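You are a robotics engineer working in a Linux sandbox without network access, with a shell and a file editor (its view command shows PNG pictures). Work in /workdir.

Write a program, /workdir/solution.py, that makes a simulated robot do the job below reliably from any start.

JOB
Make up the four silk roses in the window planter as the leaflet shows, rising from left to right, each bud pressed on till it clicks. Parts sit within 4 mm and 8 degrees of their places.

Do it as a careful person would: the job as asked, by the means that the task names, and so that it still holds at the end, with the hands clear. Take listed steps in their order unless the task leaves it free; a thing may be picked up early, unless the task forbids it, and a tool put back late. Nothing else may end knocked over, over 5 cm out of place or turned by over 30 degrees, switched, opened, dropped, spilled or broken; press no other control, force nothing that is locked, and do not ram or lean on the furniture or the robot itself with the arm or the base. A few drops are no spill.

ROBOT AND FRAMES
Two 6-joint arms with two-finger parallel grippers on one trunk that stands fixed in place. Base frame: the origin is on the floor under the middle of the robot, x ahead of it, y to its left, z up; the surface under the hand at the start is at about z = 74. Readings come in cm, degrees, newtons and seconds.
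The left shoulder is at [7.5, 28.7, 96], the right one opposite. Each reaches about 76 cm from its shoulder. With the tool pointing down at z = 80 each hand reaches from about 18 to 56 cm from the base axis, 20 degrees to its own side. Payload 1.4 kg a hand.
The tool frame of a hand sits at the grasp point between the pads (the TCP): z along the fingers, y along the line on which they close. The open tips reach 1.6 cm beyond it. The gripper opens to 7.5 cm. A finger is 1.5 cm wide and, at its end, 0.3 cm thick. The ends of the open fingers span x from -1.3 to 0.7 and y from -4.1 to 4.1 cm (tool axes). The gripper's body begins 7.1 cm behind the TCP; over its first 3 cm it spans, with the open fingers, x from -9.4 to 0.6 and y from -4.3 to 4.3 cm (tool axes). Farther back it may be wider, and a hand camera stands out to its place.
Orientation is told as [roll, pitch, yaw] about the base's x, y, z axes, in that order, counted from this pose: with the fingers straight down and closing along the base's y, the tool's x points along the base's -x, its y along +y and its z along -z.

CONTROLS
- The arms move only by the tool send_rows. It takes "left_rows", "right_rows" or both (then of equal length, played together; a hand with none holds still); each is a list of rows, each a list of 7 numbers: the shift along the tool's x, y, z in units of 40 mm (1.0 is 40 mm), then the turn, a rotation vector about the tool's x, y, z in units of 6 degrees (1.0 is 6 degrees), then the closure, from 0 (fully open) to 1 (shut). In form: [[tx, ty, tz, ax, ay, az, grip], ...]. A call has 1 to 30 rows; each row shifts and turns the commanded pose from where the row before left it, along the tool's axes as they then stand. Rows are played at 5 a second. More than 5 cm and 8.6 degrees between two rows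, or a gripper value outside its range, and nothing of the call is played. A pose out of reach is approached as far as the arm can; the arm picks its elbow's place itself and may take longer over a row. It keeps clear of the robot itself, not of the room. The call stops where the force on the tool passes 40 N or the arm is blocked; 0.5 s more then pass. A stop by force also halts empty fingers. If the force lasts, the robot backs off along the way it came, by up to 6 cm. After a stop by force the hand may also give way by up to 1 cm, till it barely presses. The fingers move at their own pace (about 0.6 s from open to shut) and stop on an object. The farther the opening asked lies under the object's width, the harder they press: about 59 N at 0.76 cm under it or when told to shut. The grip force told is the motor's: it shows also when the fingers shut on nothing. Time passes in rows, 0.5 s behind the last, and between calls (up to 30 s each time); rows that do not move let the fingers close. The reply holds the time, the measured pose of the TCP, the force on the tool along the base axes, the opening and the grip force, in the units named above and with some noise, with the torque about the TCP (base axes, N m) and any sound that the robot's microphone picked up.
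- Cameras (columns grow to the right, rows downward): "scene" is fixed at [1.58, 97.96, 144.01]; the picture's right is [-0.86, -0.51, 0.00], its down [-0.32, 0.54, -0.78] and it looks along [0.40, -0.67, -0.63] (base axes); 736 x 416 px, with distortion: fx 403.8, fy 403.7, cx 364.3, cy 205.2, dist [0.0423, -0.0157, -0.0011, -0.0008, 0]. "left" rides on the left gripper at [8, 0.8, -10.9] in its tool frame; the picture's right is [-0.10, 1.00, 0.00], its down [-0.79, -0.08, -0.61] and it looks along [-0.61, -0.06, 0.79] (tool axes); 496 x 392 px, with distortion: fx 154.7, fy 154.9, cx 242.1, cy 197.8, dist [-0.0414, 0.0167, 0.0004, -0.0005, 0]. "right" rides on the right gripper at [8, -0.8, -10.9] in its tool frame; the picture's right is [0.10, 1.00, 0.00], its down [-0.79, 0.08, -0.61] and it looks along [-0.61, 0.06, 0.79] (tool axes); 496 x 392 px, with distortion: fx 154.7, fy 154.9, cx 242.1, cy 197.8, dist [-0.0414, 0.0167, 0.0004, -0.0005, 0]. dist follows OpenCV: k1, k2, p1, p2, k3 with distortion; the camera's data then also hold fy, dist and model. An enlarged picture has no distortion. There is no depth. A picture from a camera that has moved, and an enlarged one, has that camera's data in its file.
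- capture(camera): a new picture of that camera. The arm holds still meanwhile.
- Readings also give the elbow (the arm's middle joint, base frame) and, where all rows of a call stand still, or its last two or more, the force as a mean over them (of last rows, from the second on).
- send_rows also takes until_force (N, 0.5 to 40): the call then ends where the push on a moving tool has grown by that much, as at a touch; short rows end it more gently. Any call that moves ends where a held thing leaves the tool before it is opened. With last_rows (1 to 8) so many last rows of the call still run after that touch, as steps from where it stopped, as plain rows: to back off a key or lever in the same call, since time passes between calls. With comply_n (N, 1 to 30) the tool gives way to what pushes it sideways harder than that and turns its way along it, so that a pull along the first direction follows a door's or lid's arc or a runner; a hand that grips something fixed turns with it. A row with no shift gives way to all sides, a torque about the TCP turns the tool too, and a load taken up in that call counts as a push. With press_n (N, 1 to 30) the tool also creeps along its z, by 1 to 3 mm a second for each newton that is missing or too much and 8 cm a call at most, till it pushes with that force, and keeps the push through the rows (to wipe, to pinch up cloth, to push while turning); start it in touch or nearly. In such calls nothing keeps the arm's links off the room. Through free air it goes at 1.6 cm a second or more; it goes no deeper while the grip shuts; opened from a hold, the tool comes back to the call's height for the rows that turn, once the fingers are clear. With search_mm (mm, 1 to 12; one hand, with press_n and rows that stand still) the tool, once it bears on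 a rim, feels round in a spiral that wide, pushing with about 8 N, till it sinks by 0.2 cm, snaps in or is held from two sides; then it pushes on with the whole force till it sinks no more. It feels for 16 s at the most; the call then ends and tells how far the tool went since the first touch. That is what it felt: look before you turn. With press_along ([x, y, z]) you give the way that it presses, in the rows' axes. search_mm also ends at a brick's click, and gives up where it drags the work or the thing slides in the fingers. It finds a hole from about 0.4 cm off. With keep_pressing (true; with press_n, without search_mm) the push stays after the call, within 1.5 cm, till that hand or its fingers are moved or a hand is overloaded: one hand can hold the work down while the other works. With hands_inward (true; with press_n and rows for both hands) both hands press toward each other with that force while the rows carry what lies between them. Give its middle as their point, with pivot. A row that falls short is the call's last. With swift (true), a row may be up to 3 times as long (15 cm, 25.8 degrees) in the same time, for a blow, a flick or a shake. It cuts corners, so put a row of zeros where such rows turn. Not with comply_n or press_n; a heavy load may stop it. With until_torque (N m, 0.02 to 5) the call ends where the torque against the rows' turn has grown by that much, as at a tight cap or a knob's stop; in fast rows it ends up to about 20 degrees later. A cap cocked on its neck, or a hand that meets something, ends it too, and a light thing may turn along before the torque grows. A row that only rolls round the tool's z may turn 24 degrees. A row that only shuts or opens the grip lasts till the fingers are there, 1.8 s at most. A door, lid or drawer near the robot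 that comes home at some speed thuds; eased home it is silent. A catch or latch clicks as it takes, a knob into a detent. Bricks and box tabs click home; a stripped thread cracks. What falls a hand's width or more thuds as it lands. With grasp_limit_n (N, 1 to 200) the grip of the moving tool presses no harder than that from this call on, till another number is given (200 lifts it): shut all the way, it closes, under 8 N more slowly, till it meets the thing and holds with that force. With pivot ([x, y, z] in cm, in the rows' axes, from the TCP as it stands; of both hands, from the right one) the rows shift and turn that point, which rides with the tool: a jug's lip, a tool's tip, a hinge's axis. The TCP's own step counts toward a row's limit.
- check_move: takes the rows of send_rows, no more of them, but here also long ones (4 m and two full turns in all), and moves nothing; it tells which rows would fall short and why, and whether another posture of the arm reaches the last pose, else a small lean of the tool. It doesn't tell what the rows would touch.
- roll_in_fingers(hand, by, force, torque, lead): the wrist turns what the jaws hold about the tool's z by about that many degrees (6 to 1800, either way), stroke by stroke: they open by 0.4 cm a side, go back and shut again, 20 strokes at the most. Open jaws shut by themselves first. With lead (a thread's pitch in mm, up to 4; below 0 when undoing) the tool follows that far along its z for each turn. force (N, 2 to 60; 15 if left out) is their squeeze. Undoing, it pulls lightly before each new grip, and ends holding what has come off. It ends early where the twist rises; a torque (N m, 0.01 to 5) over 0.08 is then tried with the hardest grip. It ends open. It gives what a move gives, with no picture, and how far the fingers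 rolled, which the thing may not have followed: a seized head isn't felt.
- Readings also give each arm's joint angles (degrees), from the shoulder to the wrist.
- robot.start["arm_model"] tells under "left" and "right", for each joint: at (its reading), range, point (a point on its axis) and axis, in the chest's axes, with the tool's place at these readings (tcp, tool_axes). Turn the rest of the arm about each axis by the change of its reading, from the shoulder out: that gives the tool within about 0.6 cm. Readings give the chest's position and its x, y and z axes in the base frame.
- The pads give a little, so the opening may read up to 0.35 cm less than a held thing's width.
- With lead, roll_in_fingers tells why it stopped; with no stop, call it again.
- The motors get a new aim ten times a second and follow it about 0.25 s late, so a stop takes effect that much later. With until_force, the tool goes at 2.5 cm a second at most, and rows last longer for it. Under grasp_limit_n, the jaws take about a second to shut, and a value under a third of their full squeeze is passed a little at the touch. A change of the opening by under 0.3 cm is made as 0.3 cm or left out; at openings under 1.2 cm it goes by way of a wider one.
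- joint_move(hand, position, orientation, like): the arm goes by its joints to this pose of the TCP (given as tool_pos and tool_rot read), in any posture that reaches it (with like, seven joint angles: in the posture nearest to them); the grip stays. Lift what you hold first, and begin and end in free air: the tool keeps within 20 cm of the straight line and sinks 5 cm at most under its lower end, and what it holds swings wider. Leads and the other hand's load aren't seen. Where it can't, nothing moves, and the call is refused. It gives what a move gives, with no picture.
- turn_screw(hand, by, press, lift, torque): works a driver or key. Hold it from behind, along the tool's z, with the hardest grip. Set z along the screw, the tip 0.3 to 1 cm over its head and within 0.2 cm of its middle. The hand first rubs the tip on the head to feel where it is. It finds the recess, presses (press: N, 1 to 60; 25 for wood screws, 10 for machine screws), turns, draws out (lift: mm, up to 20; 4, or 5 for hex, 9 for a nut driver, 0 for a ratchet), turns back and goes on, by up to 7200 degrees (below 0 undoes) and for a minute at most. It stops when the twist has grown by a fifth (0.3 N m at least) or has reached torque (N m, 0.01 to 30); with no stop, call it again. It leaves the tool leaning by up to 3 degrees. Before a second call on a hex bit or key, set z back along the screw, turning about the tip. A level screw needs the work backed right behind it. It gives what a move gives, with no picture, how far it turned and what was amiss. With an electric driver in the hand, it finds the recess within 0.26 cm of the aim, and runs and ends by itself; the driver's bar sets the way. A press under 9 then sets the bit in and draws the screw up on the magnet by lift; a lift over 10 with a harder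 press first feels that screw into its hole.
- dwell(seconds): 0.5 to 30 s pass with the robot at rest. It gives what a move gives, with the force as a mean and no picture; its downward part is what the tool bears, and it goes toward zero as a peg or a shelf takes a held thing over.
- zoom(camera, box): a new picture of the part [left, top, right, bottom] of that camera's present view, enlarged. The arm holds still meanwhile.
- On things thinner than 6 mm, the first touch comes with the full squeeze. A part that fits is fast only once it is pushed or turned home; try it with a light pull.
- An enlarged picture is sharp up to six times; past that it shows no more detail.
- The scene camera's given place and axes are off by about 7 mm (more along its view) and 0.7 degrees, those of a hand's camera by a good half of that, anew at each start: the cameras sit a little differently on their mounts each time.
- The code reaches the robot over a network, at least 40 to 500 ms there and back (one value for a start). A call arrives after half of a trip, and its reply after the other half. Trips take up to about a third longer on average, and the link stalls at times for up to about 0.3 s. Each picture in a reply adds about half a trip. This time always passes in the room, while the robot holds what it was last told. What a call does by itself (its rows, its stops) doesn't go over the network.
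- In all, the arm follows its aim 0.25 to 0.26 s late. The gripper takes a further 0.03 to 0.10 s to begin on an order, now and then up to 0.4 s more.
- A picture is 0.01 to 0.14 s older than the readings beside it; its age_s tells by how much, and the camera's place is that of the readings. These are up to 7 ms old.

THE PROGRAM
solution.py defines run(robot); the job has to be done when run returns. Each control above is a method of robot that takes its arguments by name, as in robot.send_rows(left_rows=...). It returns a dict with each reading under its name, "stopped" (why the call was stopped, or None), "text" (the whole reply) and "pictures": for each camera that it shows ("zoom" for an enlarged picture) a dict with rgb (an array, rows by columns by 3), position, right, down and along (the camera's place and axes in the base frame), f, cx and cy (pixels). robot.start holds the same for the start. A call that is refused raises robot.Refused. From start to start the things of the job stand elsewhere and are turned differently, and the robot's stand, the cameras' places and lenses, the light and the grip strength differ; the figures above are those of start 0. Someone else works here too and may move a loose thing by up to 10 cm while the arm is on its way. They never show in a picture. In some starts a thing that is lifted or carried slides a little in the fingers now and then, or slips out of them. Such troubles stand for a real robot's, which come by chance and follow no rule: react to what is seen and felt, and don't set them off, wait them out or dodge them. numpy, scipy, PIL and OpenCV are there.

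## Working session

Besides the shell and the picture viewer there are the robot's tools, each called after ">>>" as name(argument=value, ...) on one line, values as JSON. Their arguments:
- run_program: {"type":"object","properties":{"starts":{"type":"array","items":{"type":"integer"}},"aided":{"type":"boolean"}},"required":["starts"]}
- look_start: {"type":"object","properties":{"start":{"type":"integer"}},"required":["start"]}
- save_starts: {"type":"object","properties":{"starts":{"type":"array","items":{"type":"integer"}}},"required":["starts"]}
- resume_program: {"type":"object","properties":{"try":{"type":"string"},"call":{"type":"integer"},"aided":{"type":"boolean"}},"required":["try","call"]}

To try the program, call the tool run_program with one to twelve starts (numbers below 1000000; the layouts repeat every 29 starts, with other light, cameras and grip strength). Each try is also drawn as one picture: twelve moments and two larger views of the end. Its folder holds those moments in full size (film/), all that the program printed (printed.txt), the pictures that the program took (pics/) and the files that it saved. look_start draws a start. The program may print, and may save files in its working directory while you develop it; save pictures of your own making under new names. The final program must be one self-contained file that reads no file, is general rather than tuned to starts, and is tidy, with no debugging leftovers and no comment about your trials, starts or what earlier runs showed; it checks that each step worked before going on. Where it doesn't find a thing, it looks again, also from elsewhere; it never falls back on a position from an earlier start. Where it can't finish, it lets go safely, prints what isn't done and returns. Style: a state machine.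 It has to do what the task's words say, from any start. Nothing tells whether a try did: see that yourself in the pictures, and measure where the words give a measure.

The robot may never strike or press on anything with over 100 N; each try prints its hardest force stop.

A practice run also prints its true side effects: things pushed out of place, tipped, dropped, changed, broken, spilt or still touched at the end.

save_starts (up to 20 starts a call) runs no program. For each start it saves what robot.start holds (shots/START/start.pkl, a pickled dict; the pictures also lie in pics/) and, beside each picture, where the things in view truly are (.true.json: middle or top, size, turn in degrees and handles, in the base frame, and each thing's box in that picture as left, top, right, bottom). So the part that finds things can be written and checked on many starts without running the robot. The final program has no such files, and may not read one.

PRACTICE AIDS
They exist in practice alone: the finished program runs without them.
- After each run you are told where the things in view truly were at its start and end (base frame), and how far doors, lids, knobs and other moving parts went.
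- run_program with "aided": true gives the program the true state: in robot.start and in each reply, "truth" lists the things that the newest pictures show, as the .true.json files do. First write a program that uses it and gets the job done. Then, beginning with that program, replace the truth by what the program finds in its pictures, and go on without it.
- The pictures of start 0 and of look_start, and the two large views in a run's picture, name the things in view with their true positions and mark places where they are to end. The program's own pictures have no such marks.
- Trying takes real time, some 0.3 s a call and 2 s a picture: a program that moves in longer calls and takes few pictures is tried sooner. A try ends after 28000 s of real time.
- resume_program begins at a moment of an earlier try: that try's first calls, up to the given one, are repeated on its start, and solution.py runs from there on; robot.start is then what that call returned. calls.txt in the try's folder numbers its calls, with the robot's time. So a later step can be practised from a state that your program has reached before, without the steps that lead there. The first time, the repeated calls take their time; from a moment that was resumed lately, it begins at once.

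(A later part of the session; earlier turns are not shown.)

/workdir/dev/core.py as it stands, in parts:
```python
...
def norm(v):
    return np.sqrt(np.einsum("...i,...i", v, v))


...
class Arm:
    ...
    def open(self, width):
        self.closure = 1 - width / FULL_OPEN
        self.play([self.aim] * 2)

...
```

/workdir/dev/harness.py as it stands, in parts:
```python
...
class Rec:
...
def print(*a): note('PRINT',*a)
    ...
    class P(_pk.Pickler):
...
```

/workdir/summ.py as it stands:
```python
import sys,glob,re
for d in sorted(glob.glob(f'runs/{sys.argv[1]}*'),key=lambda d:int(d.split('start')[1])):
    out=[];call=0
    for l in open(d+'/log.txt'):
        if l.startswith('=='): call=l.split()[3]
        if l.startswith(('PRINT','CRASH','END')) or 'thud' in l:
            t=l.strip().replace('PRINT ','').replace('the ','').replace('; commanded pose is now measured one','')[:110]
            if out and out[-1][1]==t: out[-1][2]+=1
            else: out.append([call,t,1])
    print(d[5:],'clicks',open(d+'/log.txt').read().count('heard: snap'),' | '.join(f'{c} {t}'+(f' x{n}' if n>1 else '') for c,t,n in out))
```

>>> run_program(starts=[116,117,118,119,120,121,122,123,124,125,126,127])

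```text
start 116: the program ran to its end; ended at 1811 s after 835 calls; force stops 0; side effects: none; picture: runs/027_start116/film.png
truly, at the start (base frame, cm): window planter middle [47.2, 25.2, 76.5], turned -91.0 degrees; short rose stem middle [50.6, 57.8, 81.4], turned -93.0 degrees; leaf sprig middle [36.5, 61.0, 77.2], turned -90.0 degrees; rose calyx middle [24.8, 14.8, 74.8], turned -109.0 degrees; yellow petal ring middle [47.3, -15.2, 75.2], turned -15.0 degrees; middle rose stem middle [51.0, 66.8, 82.4], turned -93.0 degrees; leaf sprig middle [29.6, 52.5, 75.0], turned 43.0 degrees; rose calyx middle [29.1, 44.3, 74.8], turned -94.0 degrees; pink petal ring middle [41.2, 1.7, 75.2], turned 161.0 degrees; tall rose stem middle [50.4, 53.3, 83.4], turned -93.0 degrees; leaf sprig middle [59.3, 57.5, 76.0], turned -145.0 degrees; rose calyx middle [57.4, 8.0, 74.8], turned 92.0 degrees; red petal ring middle [65.4, 0.5, 75.2], turned 109.0 degrees; tallest rose stem middle [50.8, 62.3, 84.4], turned -93.0 degrees; leaf sprig middle [38.1, 70.9, 76.0], turned -128.0 degrees; rose calyx middle [22.7, -9.7, 74.8], turned -5.0 degrees
truly, at the end (base frame, cm): window planter middle [47.2, 25.2, 76.5], turned -91.0 degrees; short rose stem middle [47.4, 37.2, 82.0], turned -75.0 degrees; leaf sprig middle [47.2, 29.2, 85.2], turned 139.0 degrees; rose calyx middle [47.6, 37.2, 86.0], turned -13.0 degrees; yellow petal ring middle [47.4, 37.2, 88.0], turned 59.0 degrees; middle rose stem middle [47.2, 29.2, 83.0], turned -136.0 degrees; leaf sprig middle [47.0, 13.2, 89.2], turned -41.0 degrees; rose calyx middle [47.1, 29.2, 88.0], turned -171.0 degrees; pink petal ring middle [47.2, 29.2, 90.0], turned -125.0 degrees; tall rose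 stem middle [47.1, 21.2, 84.0], turned -125.0 degrees; leaf sprig middle [47.1, 21.2, 87.2], turned 138.0 degrees; rose calyx middle [47.2, 21.3, 90.0], turned 71.0 degrees; red petal ring middle [47.1, 21.2, 92.0], turned 143.0 degrees; tallest rose stem middle [47.0, 13.2, 85.0], turned -151.0 degrees; leaf sprig middle [47.5, 37.2, 83.2], turned 140.0 degrees; rose calyx middle [47.0, 13.3, 92.0], turned 109.0 degrees

start 117: the program ran to its end; ended at 1834 s after 834 calls; force stops 0; side effects: none; picture: runs/027_start117/film.png
truly, at the start (base frame, cm): window planter middle [46.0, 23.8, 76.5], turned -94.0 degrees; short rose stem middle [56.1, 50.5, 81.4], turned -86.0 degrees; leaf sprig middle [24.9, 53.3, 76.0], turned 43.0 degrees; rose calyx middle [25.2, 5.1, 74.8], turned -77.0 degrees; yellow petal ring middle [58.1, -3.9, 75.2], turned 25.0 degrees; middle rose stem middle [55.4, 59.4, 82.4], turned -86.0 degrees; leaf sprig middle [51.2, 48.2, 75.0], turned 8.0 degrees; rose calyx middle [36.9, 13.2, 74.8], turned -92.0 degrees; pink petal ring middle [48.4, -19.0, 75.2], turned -126.0 degrees; tall rose stem middle [56.5, 46.0, 83.4], turned -86.0 degrees; leaf sprig middle [36.5, 71.1, 76.0], turned -90.0 degrees; rose calyx middle [46.3, 2.7, 74.8], turned -68.0 degrees; red petal ring middle [61.5, 17.3, 75.2], turned 165.0 degrees; tallest rose stem middle [55.8, 54.9, 84.4], turned -86.0 degrees; leaf sprig middle [55.7, 34.5, 76.0], turned 178.0 degrees; rose calyx middle [34.6, 46.4, 74.8], turned -49.0 degrees
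truly, at the end (base frame, cm): window planter middle [46.0, 23.8, 76.5], turned -94.0 degrees; short rose stem middle [47.0, 35.7, 82.0], turned -128.0 degrees; leaf sprig middle [45.8, 19.7, 87.2], turned -43.0 degrees; rose calyx middle [47.2, 35.8, 86.0], turned 29.0 degrees; yellow petal ring middle [47.0, 35.7, 88.0], turned 50.0 degrees; middle rose stem middle [46.4, 27.7, 83.0], turned -84.0 degrees; leaf sprig middle [45.1, 11.9, 89.2], turned 135.0 degrees; rose calyx middle [45.9, 19.6, 90.0], turned -64.0 degrees; pink petal ring middle [46.4, 27.8, 90.0], turned -31.0 degrees; tall rose stem middle [45.7, 19.7, 84.0], turned -132.0 degrees; leaf sprig middle [47.0, 35.7, 83.2], turned 133.0 degrees; rose calyx middle [46.4, 27.6, 88.0], turned -87.0 degrees; red petal ring middle [45.8, 19.7, 92.0], turned -152.0 degrees; tallest rose stem middle [45.1, 11.8, 85.0], turned -131.0 degrees; leaf sprig middle [46.4, 27.7, 85.2], turned 136.0 degrees; rose calyx middle [45.2, 11.7, 92.0], turned -52.0 degrees

start 118: the program ran to its end; ended at 1701 s after 791 calls; force stops 0; side effects: none; picture: runs/027_start118/film.png
truly, at the start (base frame, cm): window planter middle [38.8, 18.2, 76.5], turned -85.0 degrees; short rose stem middle [54.3, 50.0, 81.4], turned -119.0 degrees; leaf sprig middle [33.2, 58.7, 77.2], turned -79.0 degrees; rose calyx middle [20.1, 27.1, 74.8], turned 102.0 degrees; yellow petal ring middle [48.0, -12.8, 75.2], turned 85.0 degrees; middle rose stem middle [58.7, 57.8, 82.4], turned -119.0 degrees; leaf sprig middle [22.0, 49.6, 76.0], turned 97.0 degrees; rose calyx middle [51.7, 33.4, 74.8], turned 19.0 degrees; pink petal ring middle [37.4, -19.8, 75.2], turned -110.0 degrees; tall rose stem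 middle [52.1, 46.1, 83.4], turned -119.0 degrees; leaf sprig middle [37.4, 69.1, 76.0], turned -50.0 degrees; rose calyx middle [54.3, 7.0, 74.8], turned -33.0 degrees; red petal ring middle [55.8, -3.3, 75.2], turned -86.0 degrees; tallest rose stem middle [56.5, 53.9, 84.4], turned -119.0 degrees; leaf sprig middle [23.7, 46.8, 75.0], turned 136.0 degrees; rose calyx middle [51.9, 18.1, 74.8], turned -2.0 degrees
truly, at the end (base frame, cm): window planter middle [38.9, 18.2, 76.5], turned -85.0 degrees; short rose stem middle [37.8, 30.2, 82.0], turned -157.0 degrees; rose calyx middle [40.1, 6.3, 92.0], turned 30.0 degrees; yellow petal ring middle [37.9, 30.1, 88.0], turned 179.0 degrees; middle rose stem middle [38.5, 22.2, 83.0], turned 175.0 degrees; leaf sprig middle [39.2, 14.2, 87.2], turned -36.0 degrees; rose calyx middle [39.4, 14.3, 90.0], turned 29.0 degrees; pink petal ring middle [38.5, 22.2, 90.0], turned -120.0 degrees; tall rose stem middle [39.2, 14.3, 84.0], turned -146.0 degrees; leaf sprig middle [37.9, 30.1, 83.2], turned -36.0 degrees; rose calyx middle [38.1, 30.1, 86.0], turned -6.0 degrees; red petal ring middle [39.2, 14.3, 92.0], turned -61.0 degrees; tallest rose stem middle [39.9, 6.2, 85.0], turned -155.0 degrees; leaf sprig middle [39.9, 6.2, 89.2], turned 145.0 degrees; rose calyx middle [38.6, 22.3, 88.0], turned 41.0 degrees; purple petal ring middle [39.9, 6.2, 94.0], turned 162.0 degrees

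start 119: the program ran to its end; ended at 1692 s after 733 calls; force stops 0; side effects: none; picture: runs/027_start119/film.png
truly, at the start (base frame, cm): window planter middle [41.9, 19.8, 76.5], turned -91.0 degrees; short rose stem middle [44.3, 48.6, 81.4], turned -79.0 degrees; leaf sprig middle [21.7, 62.4, 76.0], turned 111.0 degrees; rose calyx middle [18.4, -0.7, 74.8], turned 143.0 degrees; yellow petal ring middle [51.9, -1.6, 75.2], turned -78.0 degrees; middle rose stem middle [42.6, 57.5, 82.4], turned -79.0 degrees; leaf sprig middle [52.5, 28.8, 76.0], turned 89.0 degrees; rose calyx middle [20.5, 16.0, 74.8], turned -152.0 degrees; pink petal ring middle [54.9, -25.5, 75.2], turned -1.0 degrees; tall rose stem middle [45.2, 44.2, 83.4], turned -79.0 degrees; leaf sprig middle [43.0, 67.8, 76.0], turned 1.0 degrees; rose calyx middle [19.7, 6.8, 74.8], turned 111.0 degrees; red petal ring middle [22.0, -27.0, 75.2], turned -4.0 degrees; tallest rose stem middle [43.5, 53.1, 84.4], turned -79.0 degrees; leaf sprig middle [54.2, 48.1, 76.0], turned 160.0 degrees; rose calyx middle [32.4, 8.9, 74.8], turned -27.0 degrees
truly, at the end (base frame, cm): window planter middle [41.9, 19.8, 76.5], turned -91.0 degrees; short rose stem middle [42.2, 31.7, 82.0], turned -147.0 degrees; leaf sprig middle [41.6, 7.7, 89.2], turned -43.0 degrees; rose calyx middle [41.5, 7.8, 92.0], turned 167.0 degrees; yellow petal ring middle [42.2, 31.7, 88.0], turned -114.0 degrees; middle rose stem middle [42.0, 23.8, 83.0], turned -162.0 degrees; leaf sprig middle [42.2, 31.7, 83.2], turned 139.0 degrees; rose calyx middle [42.0, 24.0, 88.0], turned 94.0 degrees; pink petal ring middle [42.0, 23.8, 90.0], turned 76.0 degrees; tall rose stem middle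 [41.7, 15.7, 84.0], turned 174.0 degrees; leaf sprig middle [41.8, 15.7, 87.2], turned -42.0 degrees; rose calyx middle [41.6, 15.7, 90.0], turned -157.0 degrees; red petal ring middle [41.8, 15.7, 92.0], turned -23.0 degrees; leaf sprig middle [42.0, 23.8, 85.2], turned 138.0 degrees; rose calyx middle [42.4, 31.7, 86.0], turned 15.0 degrees; purple petal ring middle [41.6, 7.8, 94.0], turned -141.0 degrees

start 120: the program ran to its end; ended at 1866 s after 815 calls; force stops 0; side effects: none; picture: runs/027_start120/film.png
truly, at the start (base frame, cm): window planter middle [52.6, 20.3, 76.5], turned 89.0 degrees; short rose stem middle [46.1, 53.0, 81.4], turned -92.0 degrees; leaf sprig middle [25.9, 57.6, 76.0], turned 147.0 degrees; rose calyx middle [23.9, 3.7, 74.8], turned 118.0 degrees; yellow petal ring middle [59.1, -7.6, 75.2], turned 43.0 degrees; middle rose stem middle [46.4, 62.0, 82.4], turned -92.0 degrees; leaf sprig middle [59.3, 58.8, 76.0], turned 178.0 degrees; rose calyx middle [23.3, 45.8, 74.8], turned 165.0 degrees; pink petal ring middle [42.6, -21.8, 75.2], turned -29.0 degrees; tall rose stem middle [45.9, 48.5, 83.4], turned -92.0 degrees; leaf sprig middle [43.6, 23.8, 76.0], turned -23.0 degrees; rose calyx middle [24.2, 19.2, 74.8], turned 155.0 degrees; red petal ring middle [55.2, -22.1, 75.2], turned -57.0 degrees; tallest rose stem middle [46.3, 57.5, 84.4], turned -92.0 degrees; leaf sprig middle [39.0, 67.3, 76.0], turned -11.0 degrees; rose calyx middle [35.6, 24.2, 76.0], turned 101.0 degrees
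truly, at the end (base frame, cm): window planter middle [52.6, 20.3, 76.5], turned 89.0 degrees; leaf sprig middle [52.6, 16.3, 87.2], turned 138.0 degrees; rose calyx middle [52.5, 8.4, 92.0], turned 17.0 degrees; yellow petal ring middle [52.8, 32.3, 88.0], turned 96.0 degrees; middle rose stem middle [52.7, 24.3, 83.0], turned -120.0 degrees; leaf sprig middle [52.4, 8.3, 89.2], turned -44.0 degrees; rose calyx middle [52.8, 16.4, 90.0], turned 34.0 degrees; pink petal ring middle [52.7, 24.3, 90.0], turned 53.0 degrees; tall rose stem middle [52.6, 16.3, 84.0], turned -150.0 degrees; leaf sprig middle [52.7, 24.3, 85.2], turned -41.0 degrees; rose calyx middle [52.6, 24.1, 88.0], turned -132.0 degrees; red petal ring middle [52.6, 16.3, 92.0], turned 14.0 degrees; tallest rose stem middle [52.4, 8.3, 85.0], turned -167.0 degrees; leaf sprig middle [52.9, 32.3, 83.2], turned -42.0 degrees; rose calyx middle [52.7, 32.3, 86.0], turned 151.0 degrees; purple petal ring middle [52.3, 8.3, 94.0], turned -109.0 degrees

start 121: the program ran to its end; ended at 1745 s after 734 calls; force stops 0; side effects: none; picture: runs/027_start121/film.png
truly, at the start (base frame, cm): window planter middle [47.0, 15.5, 76.5], turned -110.0 degrees; short rose stem middle [46.2, 45.0, 81.4], turned -103.0 degrees; leaf sprig middle [46.2, 60.3, 76.0], turned -101.0 degrees; rose calyx middle [57.9, 38.9, 74.8], turned -159.0 degrees; yellow petal ring middle [59.1, -12.8, 75.2], turned -97.0 degrees; middle rose stem middle [48.2, 53.7, 82.4], turned -103.0 degrees; leaf sprig middle [31.1, 57.0, 76.0], turned -103.0 degrees; rose calyx middle [25.6, 18.2, 74.8], turned 177.0 degrees; pink petal ring middle [54.0, -32.2, 75.2], turned 2.0 degrees; tall rose stem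 middle [45.3, 40.6, 83.4], turned -103.0 degrees; leaf sprig middle [60.3, 53.9, 76.0], turned -129.0 degrees; rose calyx middle [40.6, -10.6, 74.8], turned -43.0 degrees; red petal ring middle [35.7, -37.5, 75.2], turned 120.0 degrees; tallest rose stem middle [47.2, 49.3, 84.4], turned -103.0 degrees; leaf sprig middle [27.7, 36.4, 76.0], turned -66.0 degrees; rose calyx middle [29.7, 1.7, 75.3], turned 138.0 degrees
truly, at the end (base frame, cm): window planter middle [47.0, 15.5, 76.5], turned -110.0 degrees; short rose stem middle [51.2, 26.8, 82.0], turned -91.0 degrees; leaf sprig middle [51.2, 26.8, 83.2], turned -59.0 degrees; rose calyx middle [45.6, 11.8, 90.0], turned 172.0 degrees; yellow petal ring middle [51.2, 26.7, 88.0], turned -32.0 degrees; middle rose stem middle [48.4, 19.2, 83.0], turned -142.0 degrees; leaf sprig middle [48.4, 19.3, 85.2], turned 118.0 degrees; rose calyx middle [51.2, 26.6, 86.0], turned -92.0 degrees; pink petal ring middle [48.4, 19.3, 90.0], turned 16.0 degrees; tall rose stem middle [45.7, 11.8, 84.0], turned -169.0 degrees; leaf sprig middle [45.7, 11.8, 87.2], turned 120.0 degrees; rose calyx middle [48.6, 19.3, 88.0], turned 3.0 degrees; red petal ring middle [45.7, 11.8, 92.0], turned -112.0 degrees; tallest rose stem middle [42.8, 4.3, 85.0], turned -171.0 degrees; leaf sprig middle [42.8, 4.3, 89.2], turned -61.0 degrees; rose calyx middle [42.7, 4.3, 92.0], turned -177.0 degrees

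start 122: the program ran to its end; ended at 1714 s after 794 calls; force stops 0; side effects: none; picture: runs/027_start122/film.png
truly, at the start (base frame, cm): window planter middle [45.9, 25.4, 76.5], turned -98.0 degrees; short rose stem middle [47.3, 52.2, 81.4], turned -82.0 degrees; leaf sprig middle [27.0, 52.8, 76.0], turned -10.0 degrees; rose calyx middle [27.0, 44.0, 74.8], turned 2.0 degrees; yellow petal ring middle [58.0, -20.3, 75.2], turned -118.0 degrees; middle rose stem middle [46.1, 61.1, 82.4], turned -82.0 degrees; leaf sprig middle [44.8, 69.5, 76.0], turned -98.0 degrees; rose calyx middle [23.4, 13.7, 74.8], turned -23.0 degrees; pink petal ring middle [47.8, -11.9, 75.2], turned 116.0 degrees; tall rose stem middle [48.0, 47.7, 83.4], turned -82.0 degrees; leaf sprig middle [59.6, 53.2, 76.0], turned 68.0 degrees; rose calyx middle [59.1, 33.8, 74.8], turned 8.0 degrees; red petal ring middle [48.7, -21.2, 75.2], turned -69.0 degrees; tallest rose stem middle [46.7, 56.6, 84.4], turned -82.0 degrees; leaf sprig middle [29.0, 68.3, 76.0], turned -93.0 degrees; rose calyx middle [55.6, 21.9, 74.8], turned -5.0 degrees
truly, at the end (base frame, cm): window planter middle [45.9, 25.4, 76.5], turned -98.0 degrees; short rose stem middle [47.6, 37.3, 82.0], turned -119.0 degrees; leaf sprig middle [46.5, 29.4, 85.2], turned -48.0 degrees; rose calyx middle [47.7, 37.1, 86.0], turned -55.0 degrees; yellow petal ring middle [47.6, 37.3, 88.0], turned -56.0 degrees; middle rose stem middle [46.5, 29.4, 83.0], turned -85.0 degrees; leaf sprig middle [45.4, 21.5, 87.2], turned 132.0 degrees; rose calyx middle [44.2, 13.4, 92.0], turned -114.0 degrees; pink petal ring middle [46.5, 29.3, 90.0], turned 160.0 degrees; tall rose stem middle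 [45.4, 21.5, 84.0], turned -109.0 degrees; leaf sprig middle [44.3, 13.5, 89.2], turned -48.0 degrees; rose calyx middle [46.6, 29.5, 88.0], turned 53.0 degrees; red petal ring middle [45.3, 21.5, 92.0], turned -80.0 degrees; tallest rose stem middle [44.2, 13.5, 85.0], turned -143.0 degrees; leaf sprig middle [47.7, 37.3, 83.2], turned 133.0 degrees; rose calyx middle [45.4, 21.6, 90.0], turned 76.0 degrees

start 123: the program ran to its end; ended at 1790 s after 797 calls; force stops 0; side effects: none; picture: runs/027_start123/film.png
truly, at the start (base frame, cm): window planter middle [47.4, 23.1, 76.5], turned -88.0 degrees; short rose stem middle [45.8, 53.2, 81.4], turned -86.0 degrees; leaf sprig middle [34.5, 61.0, 76.0], turned 161.0 degrees; rose calyx middle [28.9, 33.6, 75.3], turned 66.0 degrees; yellow petal ring middle [45.2, -0.1, 75.2], turned 130.0 degrees; middle rose stem middle [45.2, 62.2, 82.4], turned -86.0 degrees; leaf sprig middle [27.0, 40.5, 76.0], turned 127.0 degrees; rose calyx middle [35.7, 8.8, 75.1], turned 147.0 degrees; tall rose stem middle [46.1, 48.7, 83.4], turned -86.0 degrees; leaf sprig middle [58.0, 59.6, 76.0], turned -18.0 degrees; rose calyx middle [26.9, 7.5, 74.8], turned 93.0 degrees; red petal ring middle [39.6, -26.4, 75.2], turned 1.0 degrees; tallest rose stem middle [45.5, 57.7, 84.4], turned -86.0 degrees; leaf sprig middle [58.0, 30.2, 76.0], turned -135.0 degrees; rose calyx middle [38.2, 22.5, 74.8], turned -133.0 degrees; purple petal ring middle [57.3, -7.6, 75.2], turned 3.0 degrees
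truly, at the end (base frame, cm): window planter middle [47.4, 23.1, 76.5], turned -88.0 degrees; short rose stem middle [47.0, 35.1, 82.0], turned -66.0 degrees; leaf sprig middle [47.0, 35.1, 83.2], turned 141.0 degrees; rose calyx middle [47.7, 10.9, 92.0], turned -143.0 degrees; yellow petal ring middle [47.0, 35.1, 88.0], turned 119.0 degrees; leaf sprig middle [47.9, 11.0, 89.2], turned 142.0 degrees; rose calyx middle [47.5, 19.2, 90.0], turned 106.0 degrees; pink petal ring middle [47.3, 27.1, 90.0], turned -170.0 degrees; tall rose stem middle [47.5, 19.1, 84.0], turned -137.0 degrees; leaf sprig middle [47.5, 19.0, 87.2], turned -38.0 degrees; rose calyx middle [47.2, 27.0, 88.0], turned -129.0 degrees; red petal ring middle [47.5, 19.1, 92.0], turned 75.0 degrees; tallest rose stem middle [47.8, 11.1, 85.0], turned -150.0 degrees; leaf sprig middle [47.3, 27.1, 85.2], turned 142.0 degrees; rose calyx middle [46.9, 35.1, 86.0], turned -154.0 degrees; purple petal ring middle [47.8, 11.0, 94.0], turned 22.0 degrees

start 124: the program ran to its end; ended at 1697 s after 777 calls; force stops 0; side effects: none; picture: runs/027_start124/film.png
truly, at the start (base frame, cm): window planter middle [41.0, 25.0, 76.5], turned -90.0 degrees; short rose stem middle [48.3, 53.6, 81.4], turned -98.0 degrees; leaf sprig middle [50.5, 71.5, 76.0], turned -13.0 degrees; rose calyx middle [23.1, 49.0, 74.8], turned -78.0 degrees; yellow petal ring middle [58.3, 3.2, 75.2], turned 52.0 degrees; middle rose stem middle [49.6, 62.5, 82.4], turned -98.0 degrees; leaf sprig middle [38.8, 60.2, 76.0], turned -5.0 degrees; rose calyx middle [20.9, 37.9, 76.0], turned -73.0 degrees; pink petal ring middle [43.1, 0.9, 75.2], turned -110.0 degrees; tall rose stem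 middle [47.7, 49.1, 83.4], turned -98.0 degrees; leaf sprig middle [33.6, 39.3, 76.0], turned -2.0 degrees; rose calyx middle [33.7, 16.9, 74.8], turned 82.0 degrees; red petal ring middle [32.1, -26.9, 75.2], turned -132.0 degrees; tallest rose stem middle [49.0, 58.0, 84.4], turned -98.0 degrees; leaf sprig middle [56.4, 52.1, 76.0], turned 9.0 degrees; rose calyx middle [49.9, 28.3, 74.8], turned -135.0 degrees
truly, at the end (base frame, cm): window planter middle [41.0, 25.0, 76.5], turned -90.0 degrees; leaf sprig middle [41.0, 21.0, 87.2], turned -39.0 degrees; rose calyx middle [41.1, 20.8, 90.0], turned -71.0 degrees; yellow petal ring middle [41.0, 37.0, 88.0], turned 122.0 degrees; middle rose stem middle [41.0, 29.0, 83.0], turned -70.0 degrees; leaf sprig middle [41.0, 36.9, 83.2], turned -40.0 degrees; rose calyx middle [40.9, 13.0, 92.0], turned 168.0 degrees; pink petal ring middle [41.0, 29.0, 90.0], turned -70.0 degrees; tall rose stem middle [41.0, 21.0, 84.0], turned -96.0 degrees; leaf sprig middle [41.1, 12.9, 89.2], turned -40.0 degrees; rose calyx middle [41.0, 29.1, 88.0], turned 96.0 degrees; red petal ring middle [41.1, 21.0, 92.0], turned -109.0 degrees; tallest rose stem middle [41.0, 13.0, 85.0], turned -144.0 degrees; leaf sprig middle [41.0, 29.0, 85.2], turned -41.0 degrees; rose calyx middle [41.1, 36.8, 86.0], turned -48.0 degrees; purple petal ring middle [41.1, 13.0, 94.0], turned 22.0 degrees

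start 125: the program ran to its end; ended at 1892 s after 832 calls; force stops 0; side effects: none; picture: runs/027_start125/film.png
truly, at the start (base frame, cm): window planter middle [40.2, 25.5, 76.5], turned -89.0 degrees; short rose stem middle [45.2, 51.1, 81.4], turned -89.0 degrees; leaf sprig middle [21.8, 59.8, 76.0], turned -38.0 degrees; rose calyx middle [49.2, 21.2, 74.8], turned 120.0 degrees; yellow petal ring middle [49.1, 3.2, 75.2], turned 165.0 degrees; middle rose stem middle [45.0, 60.1, 82.4], turned -89.0 degrees; leaf sprig middle [32.0, 52.3, 77.2], turned -76.0 degrees; rose calyx middle [29.5, 41.2, 74.8], turned 70.0 degrees; pink petal ring middle [40.5, -7.8, 75.2], turned 131.0 degrees; tall rose stem middle [45.3, 46.6, 83.4], turned -89.0 degrees; leaf sprig middle [34.8, 70.6, 76.0], turned -87.0 degrees; rose calyx middle [20.2, 36.5, 74.8], turned 78.0 degrees; red petal ring middle [21.0, 4.2, 75.2], turned -6.0 degrees; tallest rose stem middle [45.1, 55.6, 84.4], turned -89.0 degrees; leaf sprig middle [55.6, 54.9, 76.0], turned 84.0 degrees; rose calyx middle [53.2, 33.9, 74.8], turned -89.0 degrees
truly, at the end (base frame, cm): window planter middle [40.2, 25.5, 76.5], turned -89.0 degrees; short rose stem middle [40.1, 37.5, 82.0], turned -132.0 degrees; leaf sprig middle [40.2, 21.4, 87.2], turned -40.0 degrees; rose calyx middle [40.0, 37.4, 86.0], turned -158.0 degrees; yellow petal ring middle [40.1, 37.5, 88.0], turned 152.0 degrees; middle rose stem middle [40.1, 29.5, 83.0], turned -72.0 degrees; leaf sprig middle [40.2, 29.5, 85.2], turned 141.0 degrees; rose calyx middle [40.3, 29.4, 88.0], turned -25.0 degrees; pink petal ring middle [40.2, 29.5, 90.0], turned -153.0 degrees; tall rose stem middle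 [40.2, 21.5, 84.0], turned -97.0 degrees; leaf sprig middle [40.1, 37.5, 83.2], turned 138.0 degrees; rose calyx middle [39.9, 13.2, 92.0], turned -95.0 degrees; red petal ring middle [40.2, 21.4, 92.0], turned -14.0 degrees; tallest rose stem middle [40.1, 13.4, 85.0], turned -158.0 degrees; leaf sprig middle [40.0, 13.3, 89.2], turned -42.0 degrees; rose calyx middle [40.1, 21.4, 90.0], turned -156.0 degrees

start 126: the program ran to its end; ended at 1889 s after 834 calls; force stops 0; side effects: none; picture: runs/027_start126/film.png
truly, at the start (base frame, cm): window planter middle [54.4, 11.2, 76.5], turned -81.0 degrees; short rose stem middle [52.7, 36.8, 81.4], turned -75.0 degrees; leaf sprig middle [34.8, 29.0, 76.0], turned 108.0 degrees; rose calyx middle [31.3, 18.7, 74.8], turned -42.0 degrees; yellow petal ring middle [58.5, -11.4, 75.2], turned -33.0 degrees; middle rose stem middle [50.3, 45.5, 82.4], turned -75.0 degrees; leaf sprig middle [64.4, 43.4, 76.0], turned 119.0 degrees; rose calyx middle [34.9, 34.8, 74.8], turned -176.0 degrees; pink petal ring middle [30.6, -12.3, 75.2], turned 64.0 degrees; tall rose stem middle [53.8, 32.5, 83.4], turned -75.0 degrees; leaf sprig middle [39.4, 40.5, 77.2], turned 2.0 degrees; rose calyx middle [33.3, -22.2, 74.8], turned -101.0 degrees; red petal ring middle [52.2, -20.3, 75.2], turned -82.0 degrees; tallest rose stem middle [51.5, 41.1, 84.4], turned -75.0 degrees; leaf sprig middle [51.0, 57.4, 76.0], turned -44.0 degrees; rose calyx middle [43.4, 22.4, 74.8], turned -54.0 degrees
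truly, at the end (base frame, cm): window planter middle [54.4, 11.2, 76.5], turned -81.0 degrees; short rose stem middle [52.7, 23.1, 82.0], turned -116.0 degrees; leaf sprig middle [53.9, 15.1, 85.2], turned 148.0 degrees; rose calyx middle [53.9, 14.9, 88.0], turned -112.0 degrees; yellow petal ring middle [52.7, 23.0, 88.0], turned -42.0 degrees; middle rose stem middle [53.9, 15.1, 83.0], turned -127.0 degrees; leaf sprig middle [56.2, -0.7, 89.2], turned 148.0 degrees; rose calyx middle [54.9, 7.2, 90.0], turned -148.0 degrees; pink petal ring middle [53.9, 15.1, 90.0], turned 119.0 degrees; tall rose stem middle [55.0, 7.2, 84.0], turned -98.0 degrees; leaf sprig middle [55.1, 7.2, 87.2], turned -32.0 degrees; rose calyx middle [52.8, 22.9, 86.0], turned -63.0 degrees; red petal ring middle [55.1, 7.3, 92.0], turned -91.0 degrees; tallest rose stem middle [56.2, -0.7, 85.0], turned -143.0 degrees; leaf sprig middle [52.7, 23.1, 83.2], turned -32.0 degrees; rose calyx middle [56.1, -0.9, 92.0], turned -122.0 degrees

start 127: the program ran to its end; ended at 1971 s after 783 calls; force stops 0; side effects: none; picture: runs/027_start127/film.png
truly, at the start (base frame, cm): window planter middle [39.4, 7.6, 76.5], turned 87.0 degrees; short rose stem middle [45.2, 37.2, 81.4], turned -92.0 degrees; leaf sprig middle [55.1, 35.7, 76.0], turned 124.0 degrees; rose calyx middle [30.4, 16.2, 74.8], turned -99.0 degrees; yellow petal ring middle [54.3, -13.5, 75.2], turned -164.0 degrees; middle rose stem middle [45.4, 46.2, 82.4], turned -92.0 degrees; leaf sprig middle [26.8, 25.6, 76.0], turned -92.0 degrees; rose calyx middle [55.1, 21.4, 74.8], turned -1.0 degrees; pink petal ring middle [38.3, -37.6, 75.2], turned 155.0 degrees; tall rose stem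 middle [45.0, 32.7, 83.4], turned -92.0 degrees; leaf sprig middle [40.3, 44.0, 75.2], turned 23.0 degrees; rose calyx middle [21.6, 2.4, 74.8], turned -6.0 degrees; red petal ring middle [38.7, -19.7, 75.2], turned 31.0 degrees; tallest rose stem middle [45.3, 41.7, 84.4], turned -92.0 degrees; leaf sprig middle [48.0, 56.3, 76.0], turned 174.0 degrees; rose calyx middle [54.4, 11.2, 74.8], turned 85.0 degrees
truly, at the end (base frame, cm): window planter middle [39.4, 7.6, 76.5], turned 87.0 degrees; short rose stem middle [40.1, 19.5, 82.0], turned -89.0 degrees; leaf sprig middle [40.2, 19.5, 83.2], turned 137.0 degrees; rose calyx middle [39.0, -4.4, 92.0], turned -17.0 degrees; yellow petal ring middle [40.2, 19.5, 88.0], turned -118.0 degrees; middle rose stem middle [39.7, 11.6, 83.0], turned -151.0 degrees; leaf sprig middle [39.2, 3.5, 87.2], turned -47.0 degrees; pink petal ring middle [39.7, 11.6, 90.0], turned -76.0 degrees; tall rose stem middle [39.2, 3.5, 84.0], turned -128.0 degrees; leaf sprig middle [38.8, -4.5, 89.2], turned -44.0 degrees; rose calyx middle [39.3, 3.3, 90.0], turned -65.0 degrees; red petal ring middle [39.2, 3.5, 92.0], turned 120.0 degrees; tallest rose stem middle [38.8, -4.4, 85.0], turned -151.0 degrees; leaf sprig middle [39.7, 11.5, 85.2], turned 137.0 degrees; rose calyx middle [39.5, 11.6, 88.0], turned 141.0 degrees; purple petal ring middle [38.8, -4.4, 94.0], turned 175.0 degrees
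```

```bash
cd /workdir; python summ.py 027
```

```text
027_start116 clicks 4 627 set_down: yellow bud has not stayed as it was set down x2 | 774 thread: red bud is caught 1.1 cm above its seat | 833 All four roses are made up. | 833 END done 20 t 1811.00 cpu 198.67
027_start117 clicks 4 428 thread: calyx is caught 2.3 cm above its seat | 555 pick: red petal ring is no longer where it was | 832 All four roses are made up. | 832 END done 20 t 1834.40 cpu 254.98
027_start118 clicks 4 355 aim: calyx doesn't show in hand | 434 pick: calyx is no longer where it was | 485 thread: calyx is caught 2.5 cm above its seat | 629 check: violet petal ring doesn't show on its seat x2 | 789 All four roses are made up. | 789 END done 20 t 1701.30 cpu 171.37
027_start119 clicks 4 731 All four roses are made up. | 731 END done 20 t 1691.60 cpu 213.65
027_start120 clicks 4 242 check: leaf sprig doesn't show on its seat | 350 pick: leaf sprig is no longer where it was | 735 thread: red bud is caught 1.1 cm above its seat | 785 thread: violet bud is caught 1.1 cm above its seat | 813 All four roses are made up. | 813 END done 20 t 1866.30 cpu 133.27
027_start121 clicks 4 335 aim: calyx doesn't show in hand | 646 thread: pink bud is caught 1.2 cm above its seat | 732 All four roses are made up. | 732 END done 20 t 1745.00 cpu 128.55
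027_start122 clicks 4 792 All four roses are made up. | 792 END done 20 t 1713.60 cpu 180.07
027_start123 clicks 4 420 pick: calyx doesn't show in hand | 436 set_down: calyx has not stayed as it was set down | 795 All four roses are made up. | 795 END done 20 t 1789.70 cpu 232.59
027_start124 clicks 4 341 aim: calyx doesn't show in hand | 775 All four roses are made up. | 775 END done 20 t 1697.30 cpu 166.67
027_start125 clicks 4 830 All four roses are made up. | 830 END done 20 t 1892.10 cpu 198.87
027_start126 clicks 4 294 thread: leaf sprig is caught 7.3 cm above its seat | 342 thread: leaf sprig is caught 4.3 cm above its seat | 393 aim: calyx doesn't show in hand | 496 thread: calyx is caught 2.3 cm above its seat | 832 All four roses are made up. | 832 END done 20 t 1888.50 cpu 178.43
027_start127 clicks 4 291 pick: hand doesn't get down to leaf sprig | 781 All four roses are made up. | 781 END done 20 t 1970.90 cpu 212.90
```

View /workdir/runs/027_start125/film.png

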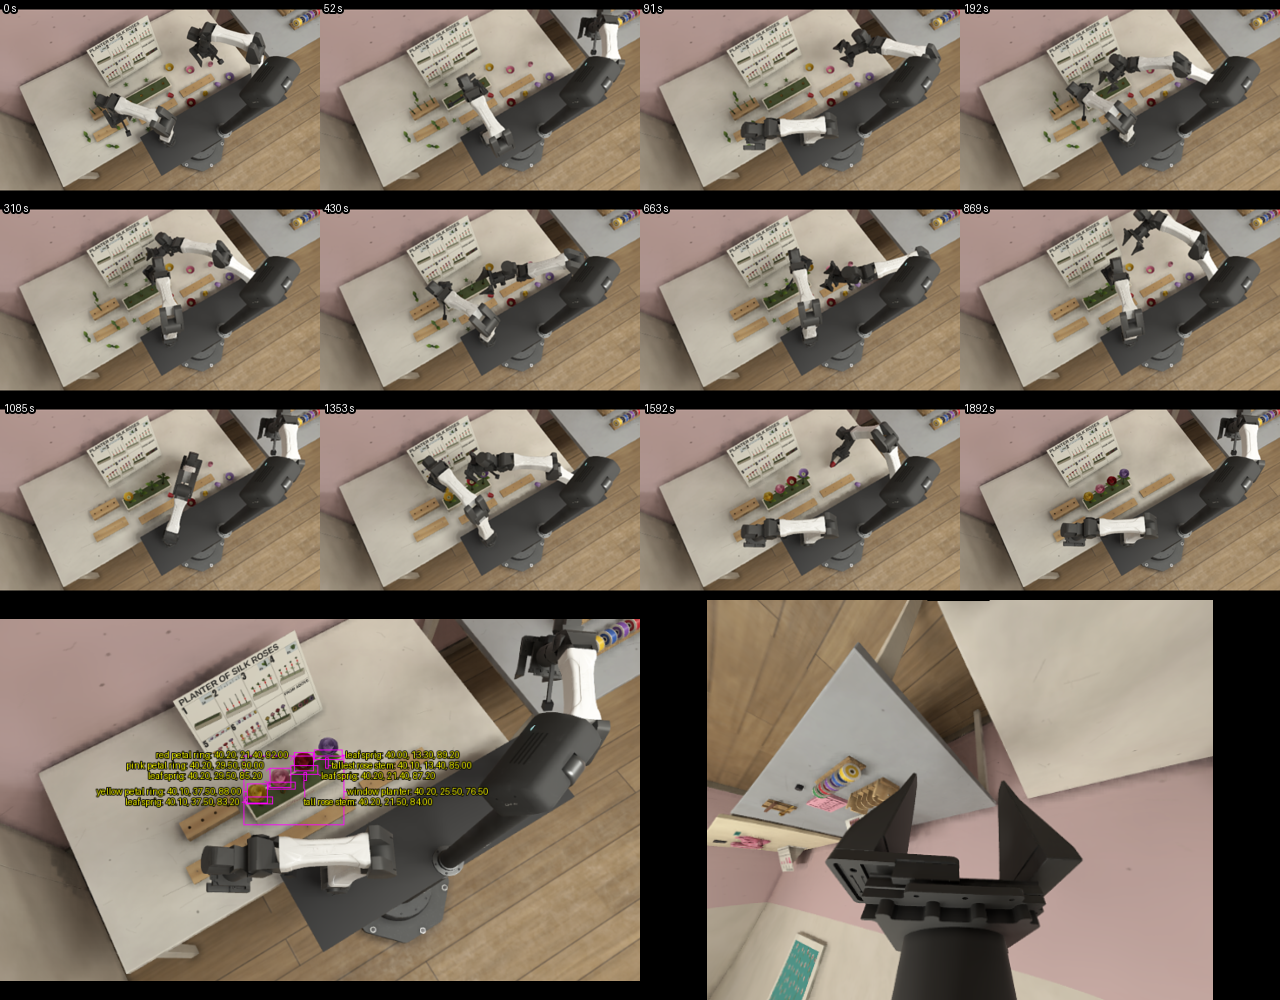

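```bash
cd /workdir; ls runs/027_start125 | grep -v "^f[0-9]*.jpg"; ls runs/027_start125/pics | tail -3; ls runs/027_start125/pics | wc -l; n=$(grep -n "choose violet bud" runs/027_start125/log.txt | tail -1 | cut -d: -f1); tail -n +$n runs/027_start125/log.txt | grep -v "^poise" | cut -c1-170
```

```text
calls.txt
film
film.png
log.txt
pics
printed.txt
rec.pkl
solution.py
states.pkl
892_zoom.png
893_zoom.json
893_zoom.png
628
choose violet bud [44.79 -0.49 75.86] tilt 0.50 left 3.47
== PICK call 799 t 1812 cpu 196 done 19
planter there <0.00 0.0/0.0 d0.15 #481>
confirm <0.94 11.7/12.0 d0.14 #482> [ 0.28 -0.12  0.03]
confirm <0.93 11.6/12.0 d0.13 #483> [ 0.11 -0.05 -0.06]
confirm <0.94 11.8/12.1 d0.13 #484> [ 0.12 -0.03 -0.05]
at grasp [-0.19  0.   -0.1 ]
gripped 3.02 [ 0.26 -0.1   0.08]
 see <0.93 8.2/8.3 d0.11 #485> [ 0.07  0.03 -0.08]
 measure <0.93 8.2/8.3 d0.11 #486>
hold [ 0.36 -1.31  0.12] at [-0.3   0.12  1.28] 3.02
== CARRY call 812 t 1842 cpu 197 done 19
carry True [39.78 13.39 93.49] [ 0. -0.  1.] [-23.9    1.68 109.14  36.81   4.05   3.57]
planter there <0.74 2.2/2.5 d0.15 #487>
viewpoint right 4.88 [-16.72 -22.77   6.59]
== AIM call 816 t 1856 cpu 197 done 19
 see <0.93 8.1/8.1 d0.11 #488> [ 0.05 -0.02  0.04]
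 see <0.94 7.9/7.9 d0.14 #489> [-0.38  0.36  0.09]
 measure <0.96 8.1/8.2 7.9/7.9 d0.03 #490>
hold [-0.28  0.34  1.49] at [-0.38  0.1   1.27] 3.02
 pair <0.92 8.0/8.2 d0.10 #491> <0.94 22.4/23.4 d0.12 #492> [ 0.   -0.01  0.01] [0.11 0.15 0.07] sight [ 12.82  -7.05 -15.03]
 pair <0.94 8.0/8.0 d0.14 #493> <0.87 18.8/21.0 d0.14 #494> [-0.38  0.36  0.08] [-0.19  0.13 -0.01] sight [ 16.71  22.52 -11.25]
 offset [ 0.37  0.01 -0.22] res 0.01
aim off [ 0.31  0.07 -0.17] 1.05
== THREAD call 819 t 1860 cpu 198 done 19
thread -0.70 [ 0.05 -0.07  0.02] [ 0.  -0.4  1.2]
thread -1.40 [ 0.38 -0.19  0.24] [ 0.2 -0.5  3.3]
== PRESS call 821 t 1866 cpu 198 done 19
press 12 [ 0.35 -0.17 -0.02] [-4.7  1.8 -2. ] 3.02
SOUND heard: snap
press 15 [ 0.28 -0.03 -0.17] [-3.   0.3 -2.9] 3.02
== STRAIGHTEN call 823 t 1876 cpu 198 done 19
twist <0.92 20.7/22.0 d0.14 #495> -0.32 [ 1.  1.  1.  0.  0.  0.  0.  1. 24. 24. 23.  2.  1.  0.  0.  0.  0.  0.]
== RELEASE call 825 t 1876 cpu 198 done 19
== CHECK call 828 t 1882 cpu 198 done 19
 pair <0.83 3.6/3.9 d0.15 #496> <0.76 18.2/23.5 d0.13 #497> [-0.14  0.07 -0.25] [-0.06  0.08 -0.03] sight [ 12.31  -7.34 -14.8 ]
 pair <0.87 4.8/5.0 d0.14 #498> <0.68 14.9/21.5 d0.14 #499> [-0.4   0.23 -0.31] [-0.35  0.15 -0.12] sight [ 16.75  22.53 -11.15]
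 offset [ 0.11 -0.01  0.16] res 0.01
 see <0.34 4.2/12.0 d0.14 #500> [-0.17  0.06 -0.24]
sits [ 0.11 -0.01  0.16] None
== CHOOSE call 830 t 1882 cpu 199 done 20
== FINISH call 830 t 1882 cpu 199 done 20
PRINT All four roses are made up.
END done 20 t 1892.10 cpu 198.87
```

```bash
cd /workdir/dev; cat > st_lean.py <<'E'
import glob,sys,re,numpy as np
np.set_printoptions(precision=2,suppress=True)
def vecs(l): return [np.array(x.split(),float) for x in re.findall(r'\[([^\]]*)\]',l)]
S={}
for b in sys.argv[1:]:
  for f in sorted(glob.glob(f'/workdir/runs/{b}_*/log.txt')):
    st=None;A=[];C=[]
    for l in open(f):
        if l.startswith('choose'): nm=l.split('[')[0][7:].strip()
        if l.startswith('=='): st=l.split()[1];n=l.split()[3];C=[]
        if l.startswith(' pair'):
            (A if st=='AIM' else C).append(vecs(l))
        if l.startswith('sits') and len(C)==2 and len(A)>=2 and 'stem' not in nm:
            M=[];y=[];ok=True
            for a,c in zip(A[-2:],C):
                if np.linalg.norm(a[2]-c[2])>7: ok=False
                s=c[2]/np.linalg.norm(c[2]);P=np.eye(3)-np.outer(s,s);M.append(P[:,:2]);y.append(P@(c[1]-a[1]))
            if not ok: continue
            d=np.linalg.lstsq(np.vstack(M),np.concatenate(y),rcond=None)[0]
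            S.setdefault(nm if 'bud' in nm else nm.split()[-1],[]).append(np.linalg.norm(d))
            if np.linalg.norm(d)>0.2: print(f[14:-8],n,nm,d)
for k,v in S.items(): print(k,len(v),np.percentile(v,[50,75,90,97,100]))
E
python st_lean.py 020 021 022 024 027; sed -n '/^def fit_outline/,$p' ../src/25_shapes.py
```

```text
021_start22 418 calyx [0.2 0.1]
021_start22 448 calyx [ 0.28 -0.03]
021_start22 585 pink petal ring [0.17 0.17]
021_start30 453 calyx [ 0.27 -0.04]
021_start35 414 calyx [ 0.25 -0.02]
021_start35 517 pink petal ring [ 0.22 -0.13]
021_start39 538 calyx [0.2  0.05]
021_start39 614 pink petal ring [0.27 0.01]
021_start39 842 red bud [-0.33  0.19]
021_start44 286 leaf sprig [0.3  0.09]
021_start44 452 calyx [ 0.29 -0.07]
021_start44 725 violet petal ring [ 0.18 -0.1 ]
021_start44 917 violet bud [-0.32  0.21]
021_start45 298 leaf sprig [ 0.11 -0.24]
021_start49 546 calyx [ 0.19 -0.14]
021_start49 601 pink petal ring [ 0.03 -0.21]
021_start49 637 red petal ring [ 0.24 -0.05]
021_start50 787 violet bud [-0.3  0.1]
021_start8 834 violet bud [-0.23  0.15]
022_start31 428 leaf sprig [ 0.16 -0.16]
022_start32 729 red bud [-0.24  0.15]
022_start40 260 leaf sprig [0.1  0.18]
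022_start40 380 calyx [ 0.22 -0.01]
022_start46 535 calyx [ 0.16 -0.15]
022_start46 858 violet bud [-0.29  0.09]
022_start52 547 red petal ring [0.24 0.03]
022_start58 598 red petal ring [ 0.27 -0.07]
022_start63 346 calyx [ 0.21 -0.01]
022_start63 528 pink petal ring [ 0.29 -0.06]
022_start65 513 calyx [ 0.26 -0.18]
022_start67 490 calyx [ 0.27 -0.06]
022_start67 516 yellow petal ring [0.19 0.07]
022_start70 530 pink petal ring [0.3  0.09]
022_start70 558 red petal ring [ 0.35 -0.04]
022_start70 584 violet petal ring [ 0.31 -0.11]
022_start71 634 violet petal ring [0.24 0.09]
022_start72 652 red petal ring [ 0.22 -0.07]
024_start102 290 leaf sprig [ 0.1  -0.21]
024_start102 450 calyx [ 0.16 -0.19]
024_start37 615 pink petal ring [0.26 0.01]
024_start54 336 leaf sprig [-0.1  -0.29]
024_start54 441 calyx [ 0.21 -0.04]
024_start54 564 red petal ring [ 0.28 -0.02]
024_start55 473 yellow petal ring [ 0.22 -0.01]
024_start55 824 violet bud [0.42 0.02]
024_start56 395 leaf sprig [0.16 0.19]
024_start56 520 calyx [ 0.27 -0.1 ]
024_start56 641 red petal ring [-0.2  -0.01]
024_start62 832 violet bud [-0.22  0.09]
024_start74 410 calyx [ 0.32 -0.1 ]
024_start82 396 calyx [0.11 0.19]
024_start82 503 calyx [0.26 0.01]
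024_start82 597 red petal ring [0.29 0.03]
024_start82 721 red bud [0.16 0.14]
024_start86 595 red petal ring [ 0.22 -0.16]
024_start86 807 violet bud [-0.23  0.07]
024_start88 435 calyx [ 0.28 -0.08]
024_start88 771 red bud [-0.3   0.06]
024_start97 677 red petal ring [0.21 0.04]
024_start97 896 violet bud [-0.06  0.2 ]
027_start116 438 calyx [ 0.23 -0.1 ]
027_start116 486 calyx [0.23 0.01]
027_start116 753 pink bud [0.3  0.09]
027_start118 574 pink petal ring [ 0.18 -0.1 ]
027_start119 558 red petal ring [ 0.26 -0.09]
027_start119 587 violet petal ring [ 0.28 -0.16]
027_start120 246 leaf sprig [-0.26  0.1 ]
027_start120 450 calyx [0.27 0.11]
027_start121 443 calyx [ 0.23 -0.17]
027_start125 527 pink petal ring [0.26 0.1 ]
027_start125 828 violet bud [-0.24 -0.06]
027_start126 689 yellow bud [ 0.03 -0.34]
027_start127 417 calyx [ 0.19 -0.17]
027_start127 502 calyx [0.19 0.11]
027_start127 612 violet petal ring [0.19 0.13]
027_start127 727 red bud [0.07 0.22]
calyx 192 [0.08 0.11 0.22 0.28 0.34]
sprig 193 [0.07 0.1  0.14 0.23 0.31]
ring 189 [0.07 0.12 0.23 0.28 0.35]
yellow bud 45 [0.09 0.12 0.17 0.2  0.34]
pink bud 47 [0.09 0.12 0.15 0.19 0.31]
red bud 44 [0.09 0.1  0.2  0.3  0.38]
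violet bud 47 [0.1  0.13 0.26 0.36 0.43]
def fit_outline(pieces, T, views, spread, slack=0.6, steps=7, blur=0.03):
    """Moves pose T till the pieces' outline lies on edges in the views, sought up to slack away.

    spread tells how far T may be off: three turns about its own axes, then three shifts along the base's.
    blur tells how well the views agree with each other.
    """
    pivot = np.concatenate([piece.points for piece in pieces]).mean(0)
    colours, roughness = np.array([(piece.colour, piece.roughness) for piece in pieces]).T
    start, prior = T, np.diag(np.asarray(spread, float) ** -2)
    for step in range(steps):
        search = max(slack * 0.7 ** step, 0.1)
        centre, R = transform(T, pivot), T[:3, :3]
        H = prior.copy()
        g = -prior @ np.r_[rotvec(start[:3, :3].T @ R), centre - transform(start, pivot)]
        lengths = np.zeros((2, len(views)))
        for k, view in enumerate(views):
            points, normals, owners = outline(view, pieces, T)
            if len(points) < 5:
                continue
            pixels = view.project(points)
            outward = np.c_[normals, -(normals * (pixels - view.centre)).sum(1) / view.f] @ view.T[:3, :3].T
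            pixel, outward = view.depth(points) / view.f / norm(outward), unit(outward)
            noise = np.sqrt(roughness[owners] ** 2 + (0.5 * pixel) ** 2 + blur ** 2)
            reach = int(max(search, 2 * noise.max()) / np.median(pixel)) + 1
            offsets, found = edge_offsets(view, pixels, normals, colours[owners], reach)
            gaps = offsets * pixel
            weight = found / noise ** 2 / (1 + (gaps / np.maximum(2 * noise, search / 2)) ** 2) ** 2
            weight *= min(1.0, 20 / len(points))
            J = np.c_[np.cross(points - centre, outward) @ R, outward]
            H += J.T @ (J * weight[:, None])
            g += J.T @ (weight * gaps)
            lengths[:, k] = 3 * (pixel * found / (1 + (gaps / noise / 2) ** 4)).sum(), 3 * pixel.sum()
        move = np.linalg.solve(H, g)
        R = R @ rot(move[:3])
        T = pose(R, centre + move[3:] - R @ pivot)
    return Fit(T, *lengths, np.sqrt(np.linalg.eigvalsh(np.linalg.inv(H)[3:, 3:])[-1]))


def locate(pieces, T, view, turns=(1e-4, 1e-4, 1e-4), reach=1.6):
    """Fits the pieces to one view, after trying all shifts up to reach across the line of sight."""
    points, normals, owners = outline(view, pieces, T)
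    if len(points) > 5:
        points, normals, owners = (values[::len(values) // 150 + 1] for values in (points, normals, owners))
        colours, roughness = np.array([(piece.colour, piece.roughness) for piece in pieces])[owners].T
        shifts = lattice([-reach, -reach, 0], [reach, reach, 0], 0.1) @ swing(Z, points.mean(0) - view.eye).T
        pixels = view.project(points + shifts[:, None])
        band = normals * ((0.1 + roughness) * view.f / view.depth(points))[:, None]
        inner, outer = (view.lookup(view.labels, pixels + side * band, HIDDEN) for side in (-1, 1))
        scores = ((inner == colours) & (outer != colours) & (outer != HIDDEN)).mean(1)
        T = shifted(T, shifts[(scores - 0.08 * (norm(shifts) / reach) ** 2).argmax()])
    return fit_outline(pieces, T, [view], [*turns, 0.15, 0.15, 0.15], slack=0.4)


def measure(pieces, T, views, spread):
    """The pose of the pieces, as placed in the first view and turned in all; None if a view doesn't show them."""
    middle = np.concatenate([piece.points for piece in pieces]).mean(0)
    views = [copy.copy(view) for view in views]
    for view in views:
        fit = locate(pieces, T, view, spread[:3])
        note(' see', fit, transform(fit.T - T, middle))  #DEV
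        if fit.agreement < 0.4:
            return None
        if view is views[0]:
            T = shifted(T, transform(fit.T - T, middle))
        else:
            view.eye = view.eye - transform(fit.T - T, middle)
    fit = fit_outline(pieces, T, views, spread, slack=0.5)
    note(' measure', fit)  #DEV
    return fit.T


def offset_between(pieces, views, others, other_views):
    """How much farther than thought the other pieces lie from the first, or None if that can't be seen.

    Both are found in each picture, so that an error in its camera's place drops out.
    """
    directions, offsets = [], []
    middle = np.concatenate([piece.points for piece in others]).mean(0)
    for view, other_view in zip(views, other_views):
        fits = locate(pieces, np.eye(4), view), locate(others, np.eye(4), other_view)
        note(' pair', *fits, fits[0].T[:3, 3], fits[1].T[:3, 3], 'sight', middle - view.eye)  #DEV
        if any(fit.agreement < 0.4 for fit in fits):
            return None
        level = unit(np.cross(middle - view.eye, Z))
        for direction in (level, 0.35 * np.cross(level, unit(middle - view.eye))):
            directions.append(direction)
            offsets.append(direction @ (fits[1].T - fits[0].T)[:3, 3])
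    offset = np.linalg.lstsq(directions, offsets, rcond=None)[0]
    note(' offset', offset, 'res', norm(directions @ offset - offsets))  #DEV
    return offset if norm(directions @ offset - offsets) < 0.15 else None
```

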